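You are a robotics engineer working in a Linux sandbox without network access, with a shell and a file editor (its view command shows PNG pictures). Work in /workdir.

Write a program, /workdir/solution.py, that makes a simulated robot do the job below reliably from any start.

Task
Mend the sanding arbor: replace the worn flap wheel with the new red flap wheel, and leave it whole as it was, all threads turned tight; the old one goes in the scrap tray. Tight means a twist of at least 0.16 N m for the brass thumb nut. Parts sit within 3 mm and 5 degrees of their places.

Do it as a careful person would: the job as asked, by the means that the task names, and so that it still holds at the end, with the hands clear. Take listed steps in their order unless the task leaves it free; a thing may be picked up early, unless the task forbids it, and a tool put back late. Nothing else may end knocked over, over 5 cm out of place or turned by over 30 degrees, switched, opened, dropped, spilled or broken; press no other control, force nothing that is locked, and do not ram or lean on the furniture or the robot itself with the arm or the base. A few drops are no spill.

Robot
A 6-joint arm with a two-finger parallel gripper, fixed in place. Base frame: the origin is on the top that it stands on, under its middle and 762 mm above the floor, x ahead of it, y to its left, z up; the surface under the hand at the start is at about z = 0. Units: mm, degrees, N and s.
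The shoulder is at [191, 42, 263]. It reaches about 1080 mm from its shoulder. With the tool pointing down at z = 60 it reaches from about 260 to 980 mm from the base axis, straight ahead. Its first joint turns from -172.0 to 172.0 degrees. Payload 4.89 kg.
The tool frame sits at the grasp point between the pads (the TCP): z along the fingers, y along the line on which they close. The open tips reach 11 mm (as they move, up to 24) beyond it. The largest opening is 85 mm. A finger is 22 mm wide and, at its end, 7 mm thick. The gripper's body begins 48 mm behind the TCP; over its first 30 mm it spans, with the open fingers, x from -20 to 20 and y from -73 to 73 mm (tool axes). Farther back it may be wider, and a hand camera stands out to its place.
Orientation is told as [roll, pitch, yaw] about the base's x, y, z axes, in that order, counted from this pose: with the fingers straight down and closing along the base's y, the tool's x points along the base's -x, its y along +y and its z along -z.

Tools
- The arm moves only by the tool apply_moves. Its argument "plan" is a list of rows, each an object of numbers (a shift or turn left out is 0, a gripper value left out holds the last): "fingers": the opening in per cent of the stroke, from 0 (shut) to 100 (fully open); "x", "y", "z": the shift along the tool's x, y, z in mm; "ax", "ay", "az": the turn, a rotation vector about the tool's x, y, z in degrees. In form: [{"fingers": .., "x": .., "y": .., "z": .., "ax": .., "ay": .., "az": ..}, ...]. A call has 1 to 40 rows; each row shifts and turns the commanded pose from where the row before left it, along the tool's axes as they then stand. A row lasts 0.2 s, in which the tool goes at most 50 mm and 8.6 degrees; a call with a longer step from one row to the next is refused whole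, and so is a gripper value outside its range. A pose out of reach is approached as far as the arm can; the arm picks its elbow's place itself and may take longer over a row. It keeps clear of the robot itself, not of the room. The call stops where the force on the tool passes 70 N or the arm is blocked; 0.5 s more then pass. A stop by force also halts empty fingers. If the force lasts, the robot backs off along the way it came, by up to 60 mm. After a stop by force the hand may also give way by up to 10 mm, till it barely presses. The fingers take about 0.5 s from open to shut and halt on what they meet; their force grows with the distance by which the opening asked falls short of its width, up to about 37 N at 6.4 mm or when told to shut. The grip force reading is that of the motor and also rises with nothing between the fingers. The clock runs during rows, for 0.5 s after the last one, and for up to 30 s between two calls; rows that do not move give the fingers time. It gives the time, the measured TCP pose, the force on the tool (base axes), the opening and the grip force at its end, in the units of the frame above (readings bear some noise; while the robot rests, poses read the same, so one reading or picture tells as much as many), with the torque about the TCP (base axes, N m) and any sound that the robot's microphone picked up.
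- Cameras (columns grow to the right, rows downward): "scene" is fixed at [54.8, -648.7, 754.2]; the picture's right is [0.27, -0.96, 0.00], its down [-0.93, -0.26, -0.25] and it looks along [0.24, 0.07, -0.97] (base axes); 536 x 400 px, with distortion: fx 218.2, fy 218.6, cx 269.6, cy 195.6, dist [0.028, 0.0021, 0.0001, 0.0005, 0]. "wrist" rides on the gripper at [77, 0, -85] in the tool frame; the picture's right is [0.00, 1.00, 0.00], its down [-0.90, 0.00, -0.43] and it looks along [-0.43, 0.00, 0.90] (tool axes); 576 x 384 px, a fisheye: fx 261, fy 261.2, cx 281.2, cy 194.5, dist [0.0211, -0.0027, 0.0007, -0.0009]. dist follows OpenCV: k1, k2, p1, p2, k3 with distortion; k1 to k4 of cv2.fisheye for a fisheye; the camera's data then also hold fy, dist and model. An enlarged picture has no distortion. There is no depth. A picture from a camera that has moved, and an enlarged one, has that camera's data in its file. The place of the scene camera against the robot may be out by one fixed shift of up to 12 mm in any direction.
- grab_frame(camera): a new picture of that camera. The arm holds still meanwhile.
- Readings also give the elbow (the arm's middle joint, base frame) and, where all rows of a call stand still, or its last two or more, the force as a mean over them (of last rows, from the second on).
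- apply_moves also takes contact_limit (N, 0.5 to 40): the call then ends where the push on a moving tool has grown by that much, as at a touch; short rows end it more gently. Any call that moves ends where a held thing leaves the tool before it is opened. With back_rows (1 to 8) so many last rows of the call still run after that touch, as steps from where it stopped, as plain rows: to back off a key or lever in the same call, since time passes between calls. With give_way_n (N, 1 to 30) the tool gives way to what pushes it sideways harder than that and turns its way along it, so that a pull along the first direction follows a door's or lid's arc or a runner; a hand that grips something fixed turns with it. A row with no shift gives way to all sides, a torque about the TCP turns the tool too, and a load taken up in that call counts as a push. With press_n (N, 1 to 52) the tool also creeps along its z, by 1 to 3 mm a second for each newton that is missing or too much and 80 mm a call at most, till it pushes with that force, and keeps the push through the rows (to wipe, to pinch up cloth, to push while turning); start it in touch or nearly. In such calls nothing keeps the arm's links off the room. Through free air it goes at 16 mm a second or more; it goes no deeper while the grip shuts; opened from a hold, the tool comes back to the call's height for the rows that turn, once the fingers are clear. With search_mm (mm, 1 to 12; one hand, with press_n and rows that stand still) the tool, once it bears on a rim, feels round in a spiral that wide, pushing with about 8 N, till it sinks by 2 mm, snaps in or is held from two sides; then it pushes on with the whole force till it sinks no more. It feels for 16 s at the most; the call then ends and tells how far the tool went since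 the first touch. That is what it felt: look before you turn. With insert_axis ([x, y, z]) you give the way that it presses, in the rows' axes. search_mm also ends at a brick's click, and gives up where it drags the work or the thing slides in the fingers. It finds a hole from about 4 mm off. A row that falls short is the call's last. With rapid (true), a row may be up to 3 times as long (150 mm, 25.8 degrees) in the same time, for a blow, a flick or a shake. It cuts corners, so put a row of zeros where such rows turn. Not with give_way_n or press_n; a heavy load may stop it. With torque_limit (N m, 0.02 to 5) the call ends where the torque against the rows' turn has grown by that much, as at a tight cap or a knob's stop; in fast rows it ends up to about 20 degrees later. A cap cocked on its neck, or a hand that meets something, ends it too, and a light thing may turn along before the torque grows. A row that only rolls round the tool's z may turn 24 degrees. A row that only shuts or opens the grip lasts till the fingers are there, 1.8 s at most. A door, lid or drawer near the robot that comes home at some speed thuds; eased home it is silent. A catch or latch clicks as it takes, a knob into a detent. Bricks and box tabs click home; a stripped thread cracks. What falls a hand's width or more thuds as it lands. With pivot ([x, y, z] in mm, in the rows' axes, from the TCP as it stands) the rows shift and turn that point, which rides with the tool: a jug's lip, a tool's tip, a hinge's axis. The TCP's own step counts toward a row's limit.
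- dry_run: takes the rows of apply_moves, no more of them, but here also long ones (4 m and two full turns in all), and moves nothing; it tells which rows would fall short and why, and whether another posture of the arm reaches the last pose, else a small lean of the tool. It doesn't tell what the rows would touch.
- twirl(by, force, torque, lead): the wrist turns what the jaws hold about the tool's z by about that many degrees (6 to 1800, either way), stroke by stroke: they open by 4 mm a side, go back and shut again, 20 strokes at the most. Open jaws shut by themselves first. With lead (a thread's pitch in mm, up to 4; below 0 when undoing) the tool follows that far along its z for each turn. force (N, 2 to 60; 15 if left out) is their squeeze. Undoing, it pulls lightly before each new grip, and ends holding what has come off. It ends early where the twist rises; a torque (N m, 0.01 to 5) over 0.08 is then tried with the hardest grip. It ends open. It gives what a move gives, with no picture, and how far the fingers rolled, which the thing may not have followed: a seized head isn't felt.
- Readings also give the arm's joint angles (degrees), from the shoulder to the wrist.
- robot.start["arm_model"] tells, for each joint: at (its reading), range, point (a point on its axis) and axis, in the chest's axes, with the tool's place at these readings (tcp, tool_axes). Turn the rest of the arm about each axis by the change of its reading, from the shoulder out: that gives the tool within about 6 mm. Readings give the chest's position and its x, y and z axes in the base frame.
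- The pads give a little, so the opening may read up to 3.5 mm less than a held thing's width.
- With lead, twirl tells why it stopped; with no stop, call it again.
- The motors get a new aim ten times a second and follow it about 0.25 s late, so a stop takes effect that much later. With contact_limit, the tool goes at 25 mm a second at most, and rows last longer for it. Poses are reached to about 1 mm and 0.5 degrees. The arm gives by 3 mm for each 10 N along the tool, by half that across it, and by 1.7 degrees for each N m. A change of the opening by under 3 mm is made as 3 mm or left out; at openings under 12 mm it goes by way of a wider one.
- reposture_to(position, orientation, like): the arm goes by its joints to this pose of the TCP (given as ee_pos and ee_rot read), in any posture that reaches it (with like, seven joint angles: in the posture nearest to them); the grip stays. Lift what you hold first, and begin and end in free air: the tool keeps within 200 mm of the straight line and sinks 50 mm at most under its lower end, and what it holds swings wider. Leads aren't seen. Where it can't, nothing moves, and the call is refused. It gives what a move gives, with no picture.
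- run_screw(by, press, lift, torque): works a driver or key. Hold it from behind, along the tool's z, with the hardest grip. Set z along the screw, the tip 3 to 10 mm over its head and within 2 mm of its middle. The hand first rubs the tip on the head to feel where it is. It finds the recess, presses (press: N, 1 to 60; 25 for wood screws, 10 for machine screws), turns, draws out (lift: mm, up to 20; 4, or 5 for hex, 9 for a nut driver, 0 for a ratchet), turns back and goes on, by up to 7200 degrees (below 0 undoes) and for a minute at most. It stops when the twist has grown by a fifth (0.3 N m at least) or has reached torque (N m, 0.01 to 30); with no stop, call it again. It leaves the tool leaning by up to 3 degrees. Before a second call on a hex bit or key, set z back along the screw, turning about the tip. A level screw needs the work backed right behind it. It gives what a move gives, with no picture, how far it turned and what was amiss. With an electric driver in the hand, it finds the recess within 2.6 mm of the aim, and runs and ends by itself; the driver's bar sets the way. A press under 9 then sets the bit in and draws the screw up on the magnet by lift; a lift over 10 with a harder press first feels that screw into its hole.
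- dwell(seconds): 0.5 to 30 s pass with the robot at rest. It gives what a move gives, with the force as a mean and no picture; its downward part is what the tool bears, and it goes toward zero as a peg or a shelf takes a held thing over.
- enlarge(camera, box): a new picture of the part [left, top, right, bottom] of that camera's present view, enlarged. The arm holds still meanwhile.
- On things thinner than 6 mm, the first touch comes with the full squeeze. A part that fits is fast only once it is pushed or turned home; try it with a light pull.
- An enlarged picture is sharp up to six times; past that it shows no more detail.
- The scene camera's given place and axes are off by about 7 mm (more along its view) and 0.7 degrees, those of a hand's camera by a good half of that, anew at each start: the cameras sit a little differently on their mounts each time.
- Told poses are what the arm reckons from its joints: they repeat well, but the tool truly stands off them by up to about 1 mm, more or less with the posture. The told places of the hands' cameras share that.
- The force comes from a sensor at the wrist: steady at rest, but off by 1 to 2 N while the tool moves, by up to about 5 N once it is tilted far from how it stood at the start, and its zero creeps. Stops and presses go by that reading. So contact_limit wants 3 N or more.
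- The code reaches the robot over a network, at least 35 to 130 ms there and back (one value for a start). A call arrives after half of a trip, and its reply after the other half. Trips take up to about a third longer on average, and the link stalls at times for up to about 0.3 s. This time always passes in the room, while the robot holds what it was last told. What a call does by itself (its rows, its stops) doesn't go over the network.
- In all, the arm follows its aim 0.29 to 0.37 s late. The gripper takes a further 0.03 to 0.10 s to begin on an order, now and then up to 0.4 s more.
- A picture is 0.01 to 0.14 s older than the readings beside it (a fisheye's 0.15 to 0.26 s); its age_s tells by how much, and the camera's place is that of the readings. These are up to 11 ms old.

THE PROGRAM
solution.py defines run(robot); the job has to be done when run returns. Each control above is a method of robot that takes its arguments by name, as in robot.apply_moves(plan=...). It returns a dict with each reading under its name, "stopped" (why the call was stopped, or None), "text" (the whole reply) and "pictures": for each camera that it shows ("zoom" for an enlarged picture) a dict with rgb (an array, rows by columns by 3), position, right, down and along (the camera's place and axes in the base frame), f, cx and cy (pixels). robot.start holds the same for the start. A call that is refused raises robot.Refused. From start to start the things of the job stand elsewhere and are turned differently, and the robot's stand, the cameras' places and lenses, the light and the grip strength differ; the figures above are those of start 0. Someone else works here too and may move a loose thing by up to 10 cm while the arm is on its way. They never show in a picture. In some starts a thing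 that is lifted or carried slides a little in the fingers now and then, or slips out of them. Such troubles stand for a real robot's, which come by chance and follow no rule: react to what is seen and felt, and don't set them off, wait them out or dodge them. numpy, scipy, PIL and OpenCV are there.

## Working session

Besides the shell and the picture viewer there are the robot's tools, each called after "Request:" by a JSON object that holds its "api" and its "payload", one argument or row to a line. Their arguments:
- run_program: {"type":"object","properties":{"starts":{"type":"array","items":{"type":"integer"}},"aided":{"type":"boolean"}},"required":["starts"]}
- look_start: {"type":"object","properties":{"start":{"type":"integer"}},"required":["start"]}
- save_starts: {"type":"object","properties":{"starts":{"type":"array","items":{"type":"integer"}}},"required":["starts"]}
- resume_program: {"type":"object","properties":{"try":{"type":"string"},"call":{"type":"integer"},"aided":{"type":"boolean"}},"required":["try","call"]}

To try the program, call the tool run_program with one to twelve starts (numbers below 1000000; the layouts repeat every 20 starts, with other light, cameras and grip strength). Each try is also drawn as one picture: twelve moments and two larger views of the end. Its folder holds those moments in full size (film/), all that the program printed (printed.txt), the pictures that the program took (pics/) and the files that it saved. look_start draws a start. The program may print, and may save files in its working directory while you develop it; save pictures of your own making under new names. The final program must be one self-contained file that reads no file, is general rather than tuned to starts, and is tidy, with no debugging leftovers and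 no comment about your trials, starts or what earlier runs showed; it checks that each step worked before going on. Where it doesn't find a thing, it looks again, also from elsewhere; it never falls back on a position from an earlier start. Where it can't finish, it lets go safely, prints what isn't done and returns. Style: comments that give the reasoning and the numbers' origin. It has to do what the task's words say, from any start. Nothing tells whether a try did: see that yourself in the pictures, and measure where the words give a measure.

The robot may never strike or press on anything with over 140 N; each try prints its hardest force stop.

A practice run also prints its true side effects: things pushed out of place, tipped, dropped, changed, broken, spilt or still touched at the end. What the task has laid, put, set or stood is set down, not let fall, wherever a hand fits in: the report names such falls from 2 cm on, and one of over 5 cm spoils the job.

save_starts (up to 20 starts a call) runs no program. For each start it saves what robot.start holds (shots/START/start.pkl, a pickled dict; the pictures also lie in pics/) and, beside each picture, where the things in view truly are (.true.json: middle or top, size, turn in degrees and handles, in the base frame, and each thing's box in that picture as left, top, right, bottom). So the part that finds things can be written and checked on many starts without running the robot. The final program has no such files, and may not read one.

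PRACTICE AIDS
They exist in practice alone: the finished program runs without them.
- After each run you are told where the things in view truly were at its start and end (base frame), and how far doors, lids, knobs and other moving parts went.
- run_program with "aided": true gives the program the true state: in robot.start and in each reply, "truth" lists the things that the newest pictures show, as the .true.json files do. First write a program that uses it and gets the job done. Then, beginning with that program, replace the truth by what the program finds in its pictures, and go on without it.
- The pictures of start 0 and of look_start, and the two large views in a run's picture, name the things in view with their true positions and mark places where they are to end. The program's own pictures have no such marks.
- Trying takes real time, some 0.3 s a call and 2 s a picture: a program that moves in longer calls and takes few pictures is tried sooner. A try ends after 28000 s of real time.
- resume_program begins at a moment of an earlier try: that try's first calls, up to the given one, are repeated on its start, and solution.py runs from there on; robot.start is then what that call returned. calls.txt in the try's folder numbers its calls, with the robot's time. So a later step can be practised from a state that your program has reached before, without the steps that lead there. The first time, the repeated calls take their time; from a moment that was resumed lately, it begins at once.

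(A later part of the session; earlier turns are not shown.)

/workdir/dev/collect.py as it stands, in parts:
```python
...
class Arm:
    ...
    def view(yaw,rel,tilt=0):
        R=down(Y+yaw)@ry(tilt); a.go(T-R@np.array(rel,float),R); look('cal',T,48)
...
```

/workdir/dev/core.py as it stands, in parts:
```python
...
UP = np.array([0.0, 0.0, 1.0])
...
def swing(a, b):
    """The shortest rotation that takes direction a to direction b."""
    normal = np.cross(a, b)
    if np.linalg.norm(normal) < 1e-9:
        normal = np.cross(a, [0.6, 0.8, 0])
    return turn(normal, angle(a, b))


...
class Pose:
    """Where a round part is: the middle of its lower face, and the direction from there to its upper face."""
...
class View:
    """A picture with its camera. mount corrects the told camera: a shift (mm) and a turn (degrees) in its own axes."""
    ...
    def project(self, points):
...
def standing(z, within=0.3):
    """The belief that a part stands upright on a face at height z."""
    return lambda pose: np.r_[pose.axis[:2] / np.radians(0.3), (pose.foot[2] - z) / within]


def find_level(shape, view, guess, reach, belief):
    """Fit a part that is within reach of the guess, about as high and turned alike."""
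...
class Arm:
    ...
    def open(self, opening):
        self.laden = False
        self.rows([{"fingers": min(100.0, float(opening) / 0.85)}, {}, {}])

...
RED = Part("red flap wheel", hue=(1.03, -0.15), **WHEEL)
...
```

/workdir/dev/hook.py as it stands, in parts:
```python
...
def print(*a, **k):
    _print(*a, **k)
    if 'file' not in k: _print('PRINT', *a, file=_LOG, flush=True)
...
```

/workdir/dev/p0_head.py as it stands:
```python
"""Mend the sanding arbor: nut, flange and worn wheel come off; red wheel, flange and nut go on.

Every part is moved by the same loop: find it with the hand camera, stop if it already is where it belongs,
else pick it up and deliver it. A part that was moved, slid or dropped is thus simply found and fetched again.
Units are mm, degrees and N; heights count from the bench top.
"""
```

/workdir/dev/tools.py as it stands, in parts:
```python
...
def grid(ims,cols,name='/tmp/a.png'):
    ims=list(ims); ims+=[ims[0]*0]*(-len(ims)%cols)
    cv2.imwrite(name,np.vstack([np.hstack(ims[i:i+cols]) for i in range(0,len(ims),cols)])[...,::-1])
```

View /tmp/a.png

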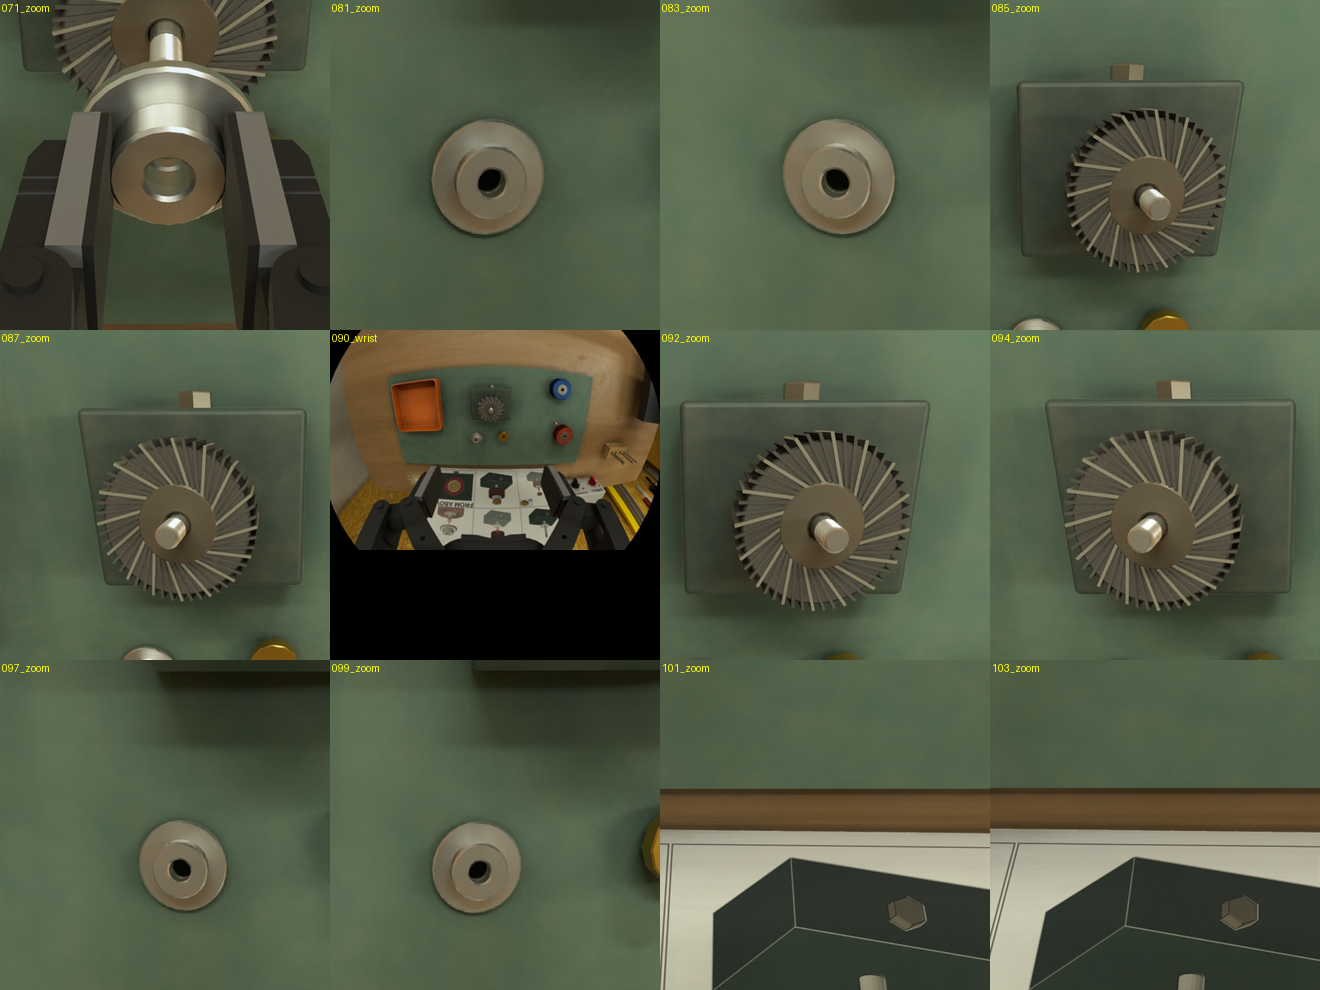

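```bash
cd /workdir && grep CAL runs/012_start0/log.txt; cat runs/012_start0/pics/092_zoom.json | head -c 600; echo; python - <<'E'
import sys; sys.path.insert(0,'dev')
from tools import *
d=pickle.load(open(glob.glob('runs/011_start10/shots.pkl')[0],'rb'))
print(type(d), d.keys() if hasattr(d,'keys') else [ (x[0] if isinstance(x,tuple) else x.keys()) for x in d])
print(pickle.load(open('dev/cal.pkl','rb')).keys())
E
sed -n 1,88p dev/collect.py | head -60
```

```text
    CAL [-1.39 0.81 -1.26 0.02 0.18 0.06] [144.8 -719.9 117.6] 0.75 miss 0.07 TRUE [145 -720 125] y-90 t0
{"position": [113.6, -753.9, 273.9], "right": [0.0001, 1.0, -0.0044], "down": [0.9057, 0.0017, 0.4239], "along": [0.4239, -0.004, -0.9057], "f": 885.3, "cx": 94.7, "cy": 581.0, "age_s": 0.221}
<class 'list'> [dict_keys(['tag', 'pic', 'p', 'R', 'truth', 'w']), dict_keys(['tag', 'pic', 'p', 'R', 'truth', 'w']), dict_keys(['tag', 'pic', 'p', 'R', 'truth', 'w']), dict_keys(['tag', 'pic', 'p', 'R', 'truth', 'w']), dict_keys(['tag', 'pic', 'p', 'R', 'truth', 'w']), dict_keys(['tag', 'pic', 'p', 'R', 'truth', 'w']), dict_keys(['tag', 'pic', 'p', 'R', 'truth', 'w']), dict_keys(['tag', 'pic', 'p', 'R', 'truth', 'w']), dict_keys(['tag', 'pic', 'p', 'R', 'truth', 'w']), dict_keys(['tag', 'pic', 'p', 'R', 'truth', 'w']), dict_keys(['tag', 'pic', 'p', 'R', 'truth', 'w']), dict_keys(['tag', 'pic', 'p', 'R', 'truth', 'w']), dict_keys(['tag', 'pic', 'p', 'R', 'truth', 'w']), dict_keys(['tag', 'pic', 'p', 'R', 'truth', 'w']), dict_keys(['tag', 'pic', 'p', 'R', 'truth', 'w']), dict_keys(['tag', 'pic', 'p', 'R', 'truth', 'w']), dict_keys(['tag', 'pic', 'p', 'R', 'truth', 'w']), dict_keys(['tag', 'pic', 'p', 'R', 'truth', 'w']), dict_keys(['tag', 'pic', 'p', 'R', 'truth', 'w']), dict_keys(['tag', 'pic', 'p', 'R', 'truth',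 'w']), dict_keys(['tag', 'pic', 'p', 'R', 'truth', 'w'])]
dict_keys(['runs/010_start1/shots.pkl', 'runs/010_start2/shots.pkl', 'runs/010_start3/shots.pkl', 'runs/010_start5/shots.pkl', 'runs/011_start10/shots.pkl', 'runs/011_start11/shots.pkl', 'runs/011_start12/shots.pkl', 'runs/011_start13/shots.pkl', 'runs/011_start14/shots.pkl', 'runs/011_start16/shots.pkl', 'runs/011_start18/shots.pkl', 'runs/011_start4/shots.pkl', 'runs/011_start6/shots.pkl', 'runs/011_start7/shots.pkl', 'runs/011_start8/shots.pkl', 'runs/011_start9/shots.pkl'])
import numpy as np, cv2, pickle
from scipy.spatial.transform import Rotation as Rot
LOG=open('log.txt','w')
def log(*a): print(*a,file=LOG,flush=True)
R0=np.diag([-1.,1.,-1.])
def rot_of(rpy): return Rot.from_euler('xyz',rpy,degrees=True).as_matrix()@R0
def rz(d): return Rot.from_euler('z',d,degrees=True).as_matrix()
def ry(d): return Rot.from_euler('y',d,degrees=True).as_matrix()
def down(yaw): return rz(yaw)@R0
def wrap(a): return (a+180)%360-180
def truth(rep,name):
    for t in rep['truth']:
        if t['name']==name: return t
def fk(m,q):
    R=np.eye(3);t=np.zeros(3)
    for p,ax,q0,qq in zip(m['point'],m['axis'],m['at'],q):
        Rj=Rot.from_rotvec(np.array(ax)*np.radians(qq-q0)).as_matrix(); p=np.array(p)
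        t=t+R@(p-Rj@p);R=R@Rj
    return R@m['tcp']+t+[0,0,263],R@np.array(m['tool_axes']).T
class Arm:
    def __init__(s,robot): s.r=robot; s.take(robot.start)
    def take(s,l):
        s.last=l; s.p=np.array(l['ee_pos'],float); s.R=rot_of(l['ee_rot']); s.q=l['joint angles']; return l
    def go(s,p,R=None,step=45,fingers=None,still=2,**kw):
        p=np.array(p,float); R=s.R if R is None else R
        yaw=lambda M: np.degrees(np.arctan2(-M[1,0],-M[0,0]))
        bearing=lambda v: np.degrees(np.arctan2(v[1],v[0]-60)-np.arcsin(133/np.hypot(v[0]-60,v[1])))
        j6=s.q[6]+wrap(bearing(p)-bearing(s.p)); d=j6-wrap(j6-wrap(yaw(R)-yaw(s.R)))
        rv=Rot.from_matrix((rz(d)@s.R).T@R).as_rotvec()
        n=int(max(1,np.ceil(np.linalg.norm(p-s.p)/step),np.ceil((abs(d)+np.degrees(np.linalg.norm(rv)))/8)))
        rows=[];Rk=s.R
        for k in range(1,n+1):
            Rn=rz(d*k/n)@s.R@Rot.from_rotvec(rv*k/n).as_matrix()
            v=np.r_[Rk.T@(p-s.p)/n,Rot.from_matrix(Rk.T@Rn).as_rotvec(degrees=True)]
            rows.append(dict(zip('x y z ax ay az'.split(),map(float,v))));Rk=Rn
        if fingers is not None: rows[0]['fingers']=fingers
        rows+=[{}]*still
        for i in range(0,len(rows),40):
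            s.take(s.r.apply_moves(plan=rows[i:i+40],**kw))
            if s.last['stopped']: break
        l=s.last; log('go',l['t'],np.round(s.p-p,1),l['ee_pos'],l['ee_rot'],'F',l['ft_force'],'w',l['gripper_width'],(l['stopped'] or '')[:60])
        return s.last
    def grip(s,f): s.take(s.r.apply_moves(plan=[{'fingers':f},{},{}])); log('grip',s.last['gripper_width'],s.last['gripper_force'],s.last['ft_force'])
def run(robot):
    a=Arm(robot); shots=[]
    up=lambda z:np.array([0,0,z*1.])
    def look(tag,at=None,half=60):
        if at is None: r=robot.grab_frame(camera='wrist'); pic=r['pictures']['wrist']
        else:
            w=robot.start['pictures']['wrist']; v=a.R.T@(at-a.p)-[77,0,-84]
            v=np.array([v[1],-.903*v[0]-.43*v[2],-.43*v[0]+.903*v[2]]); th=np.arctan2(np.hypot(v[0],v[1]),v[2])
            u=np.array([w['cx'],w['cy']])+w['f']*th*v[:2]/np.hypot(v[0],v[1])
            r=robot.enlarge(camera='wrist',box=[int(x) for x in (u[0]-half,u[1]-half,u[0]+half,u[1]+half)]); pic=r['pictures']['zoom']
        shots.append(dict(tag=tag,pic=pic,p=a.p.copy(),R=a.R.copy(),truth=r['truth'],w=a.last['gripper_width'])); pickle.dump(shots,open('shots.pkl','wb'))
        log('  LOOK',tag,' | '.join(f"{t['name'][:5]} {t['centre']} {t['yaw']} {t['tilt']}".replace('.0','') for t in r['truth'] if t['name'][:3] in('red','bra','blu','arb') ))
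        return r
    if a.q[1]<-50:
        m=robot.start['arm_model']
        a.go(a.p+up(120))
        for tgt in ([40,-15,0,90,75,90,40],[0,-28,0,112,84,90,0],[-40,-28,0,112,84,90,-40],[-80,-28,0,112,84,90,-80]):
```

```bash
cd /workdir && cat > dev/t_grain.py <<'E'
import sys; sys.path.insert(0,'dev')
from tools import *
def load(run,n,mount):
    d=json.load(open(f'{run}/pics/{n:03d}_zoom.json')); d['rgb']=cv2.imread(f'{run}/pics/{n:03d}_zoom.png')[...,::-1].copy()
    return View(d,np.array(mount))
def rect(view,pose,z,half=33,cell=0.2):
    s=np.arange(-half,half,cell)+cell/2; fr=swing(UP,pose.axis)
    P=np.stack(np.meshgrid(s,s,[z]),-1)[:,:,0]
    im=cv2.remap(view.rgb,view.project(pose.foot+P@fr.T).astype(np.float32),None,cv2.INTER_LINEAR)
    return im,P
def r0s(im,P):
    g=cv2.GaussianBlur(np.sqrt(im.astype(np.float32)+4),(0,0),1.2); gx,gy=cv2.Sobel(g,cv2.CV_32F,1,0),cv2.Sobel(g,cv2.CV_32F,0,1)
    xx,xy,yy=[cv2.GaussianBlur(t.sum(2),(0,0),4) for t in (gx*gx,gx*gy,gy*gy)]
    a=0.5*np.arctan2(2*xy,xx-yy); t=np.stack([-np.sin(a),np.cos(a)],-1); t*=np.sign((t*P[...,:2]).sum(-1))[...,None]
    c=P[...,0]*t[...,1]-P[...,1]*t[...,0]; r=np.hypot(P[...,0],P[...,1]); coh=np.hypot(xx-yy,2*xy)/(xx+yy)
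    return ' '.join('%d:%.1f/%.2f'%(k,np.median(c[abs(r-k)<.5]),np.median(coh[abs(r-k)<.5])) for k in range(13,30,2))
ims=[]
for n in (85,87,92,94):
    v=load('runs/012_start0',n,[-1.39,0.81,-1.26,0.02,0.18,0.06]); im,P=rect(v,Pose([144.8,-719.9,74]),28.5); ims.append(im); print(r0s(im,P))
cal=pickle.load(open('dev/cal.pkl','rb'))
for k in list(cal)[4:8]:
    S=pickle.load(open(k,'rb')); 
    if not ims[4:]: print([s['tag'] for s in S])
    s=[s for s in S if s['tag'].startswith('red')][0]; m=cal[k]; m=m if len(m)==6 else m[0]
    t=[t for t in s['truth'] if t['name']==RED.name][0]
    v=View(s['pic'],np.array(m[:6])); p=find_level(RED,v,Pose(np.array(t['centre'])-15*UP),3,standing(12)); im,P=rect(v,p,28.5); ims.append(im); print(r0s(im,P))
grid(ims,4)
E
python dev/t_grain.py
```

```text
13:11.0/0.45 15:8.1/0.82 17:8.4/0.98 19:8.4/0.98 21:8.3/0.98 23:8.4/0.97 25:11.3/0.57 27:9.3/0.63 29:8.2/0.48
13:10.6/0.43 15:8.2/0.80 17:8.4/0.98 19:8.4/0.98 21:8.4/0.98 23:8.5/0.97 25:11.9/0.56 27:10.0/0.61 29:9.3/0.52
13:11.1/0.44 15:8.1/0.81 17:8.5/0.98 19:8.4/0.98 21:8.4/0.98 23:8.2/0.97 25:11.3/0.59 27:9.6/0.61 29:8.1/0.51
13:10.3/0.41 15:8.1/0.81 17:8.5/0.98 19:8.5/0.98 21:8.4/0.98 23:8.5/0.97 25:11.7/0.57 27:10.1/0.60 29:9.5/0.52
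['survey', 'cal', 'cal', 'cal', 'cal', 'cal', 'cal', 'cal', 'over', 'redfar', 'red', 'red low', 'red gripped', 'carry', 'carry', 'carry', 'carry', 'carry', 'carry', 'carry', 'end']Traceback (most recent call last):
  File "/workdir/dev/t_grain.py", line 26, in <module>
    v=View(s['pic'],np.array(m[:6])); p=find_level(RED,v,Pose(np.array(t['centre'])-15*UP),3,standing(12)); im,P=rect(v,p,28.5); ims.append(im); print(r0s(im,P))
                             ~^^^^
IndexError: invalid index to scalar variable.
```

View /tmp/a.png

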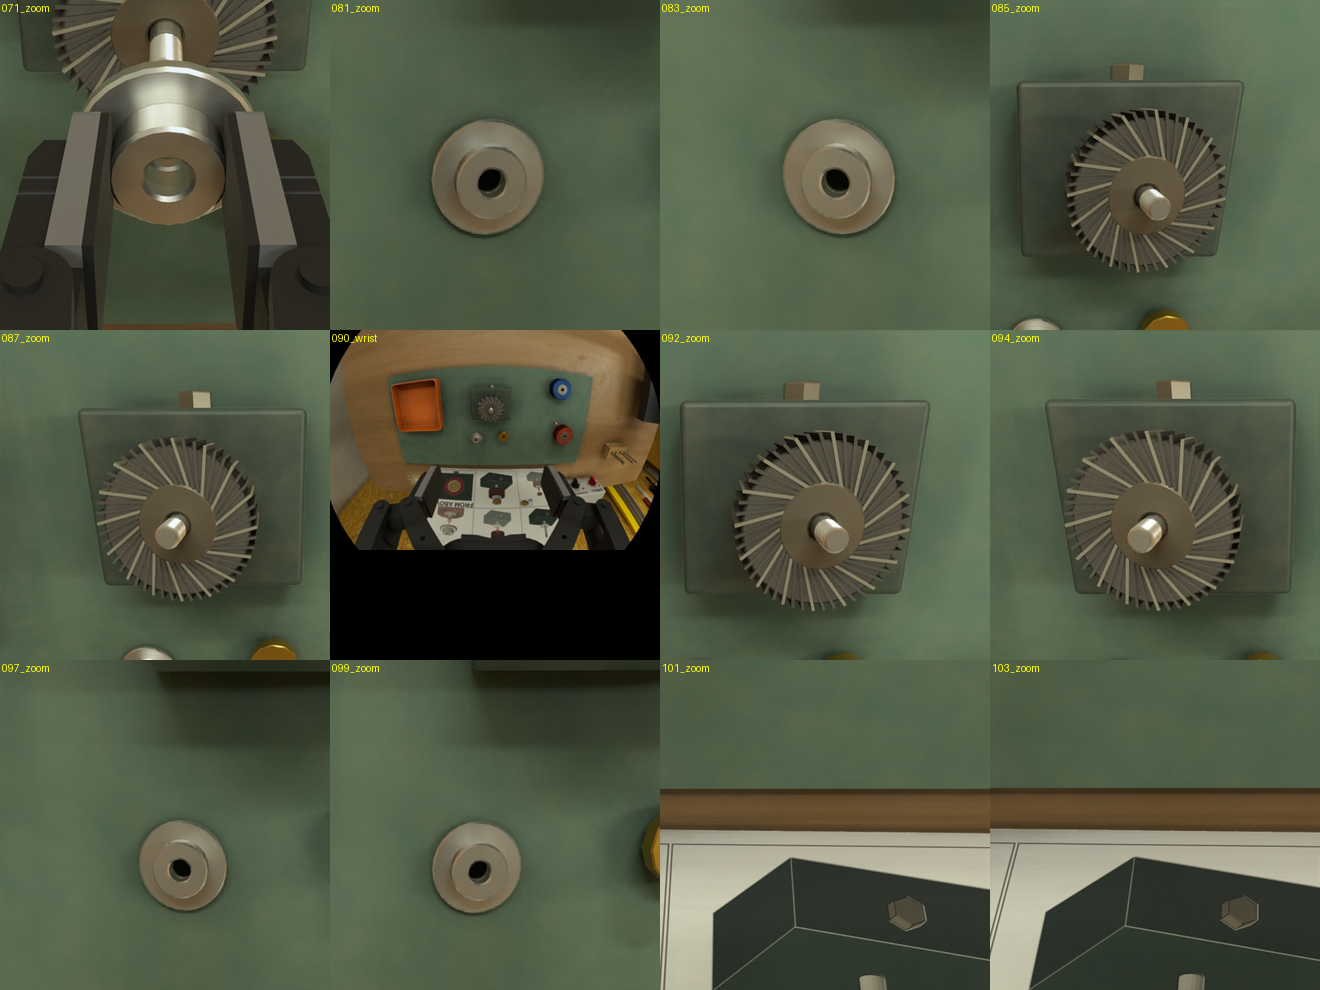

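```bash
cd /workdir && sed -i 's/m=cal\[k\]; m=m if len(m)==6 else m\[0\]/m=cal[k]; m=m[0] if isinstance(m,(tuple,list)) else m/' dev/t_grain.py && python dev/t_grain.py | tail -4 && python -c "
import cv2; a=cv2.imread('/tmp/a.png'); cv2.imwrite('/tmp/a.png',cv2.resize(a,None,fx=.8,fy=.8,interpolation=cv2.INTER_AREA))"
```

```text
13:12.5/0.90 15:14.6/0.66 17:10.2/0.66 19:8.7/0.87 21:8.2/0.85 23:8.4/0.75 25:18.6/0.59 27:16.7/0.39 29:20.3/0.48
13:12.6/0.83 15:14.6/0.64 17:10.8/0.56 19:8.4/0.69 21:8.4/0.69 23:9.1/0.58 25:14.7/0.52 27:21.1/0.42 29:18.2/0.60
13:12.5/0.89 15:14.7/0.69 17:10.7/0.67 19:8.2/0.85 21:8.4/0.84 23:9.2/0.71 25:16.9/0.57 27:19.9/0.40 29:17.5/0.53
13:12.6/0.89 15:14.7/0.66 17:10.6/0.70 19:8.4/0.85 21:8.5/0.83 23:8.8/0.73 25:15.6/0.58 27:20.5/0.43 29:15.9/0.64
```

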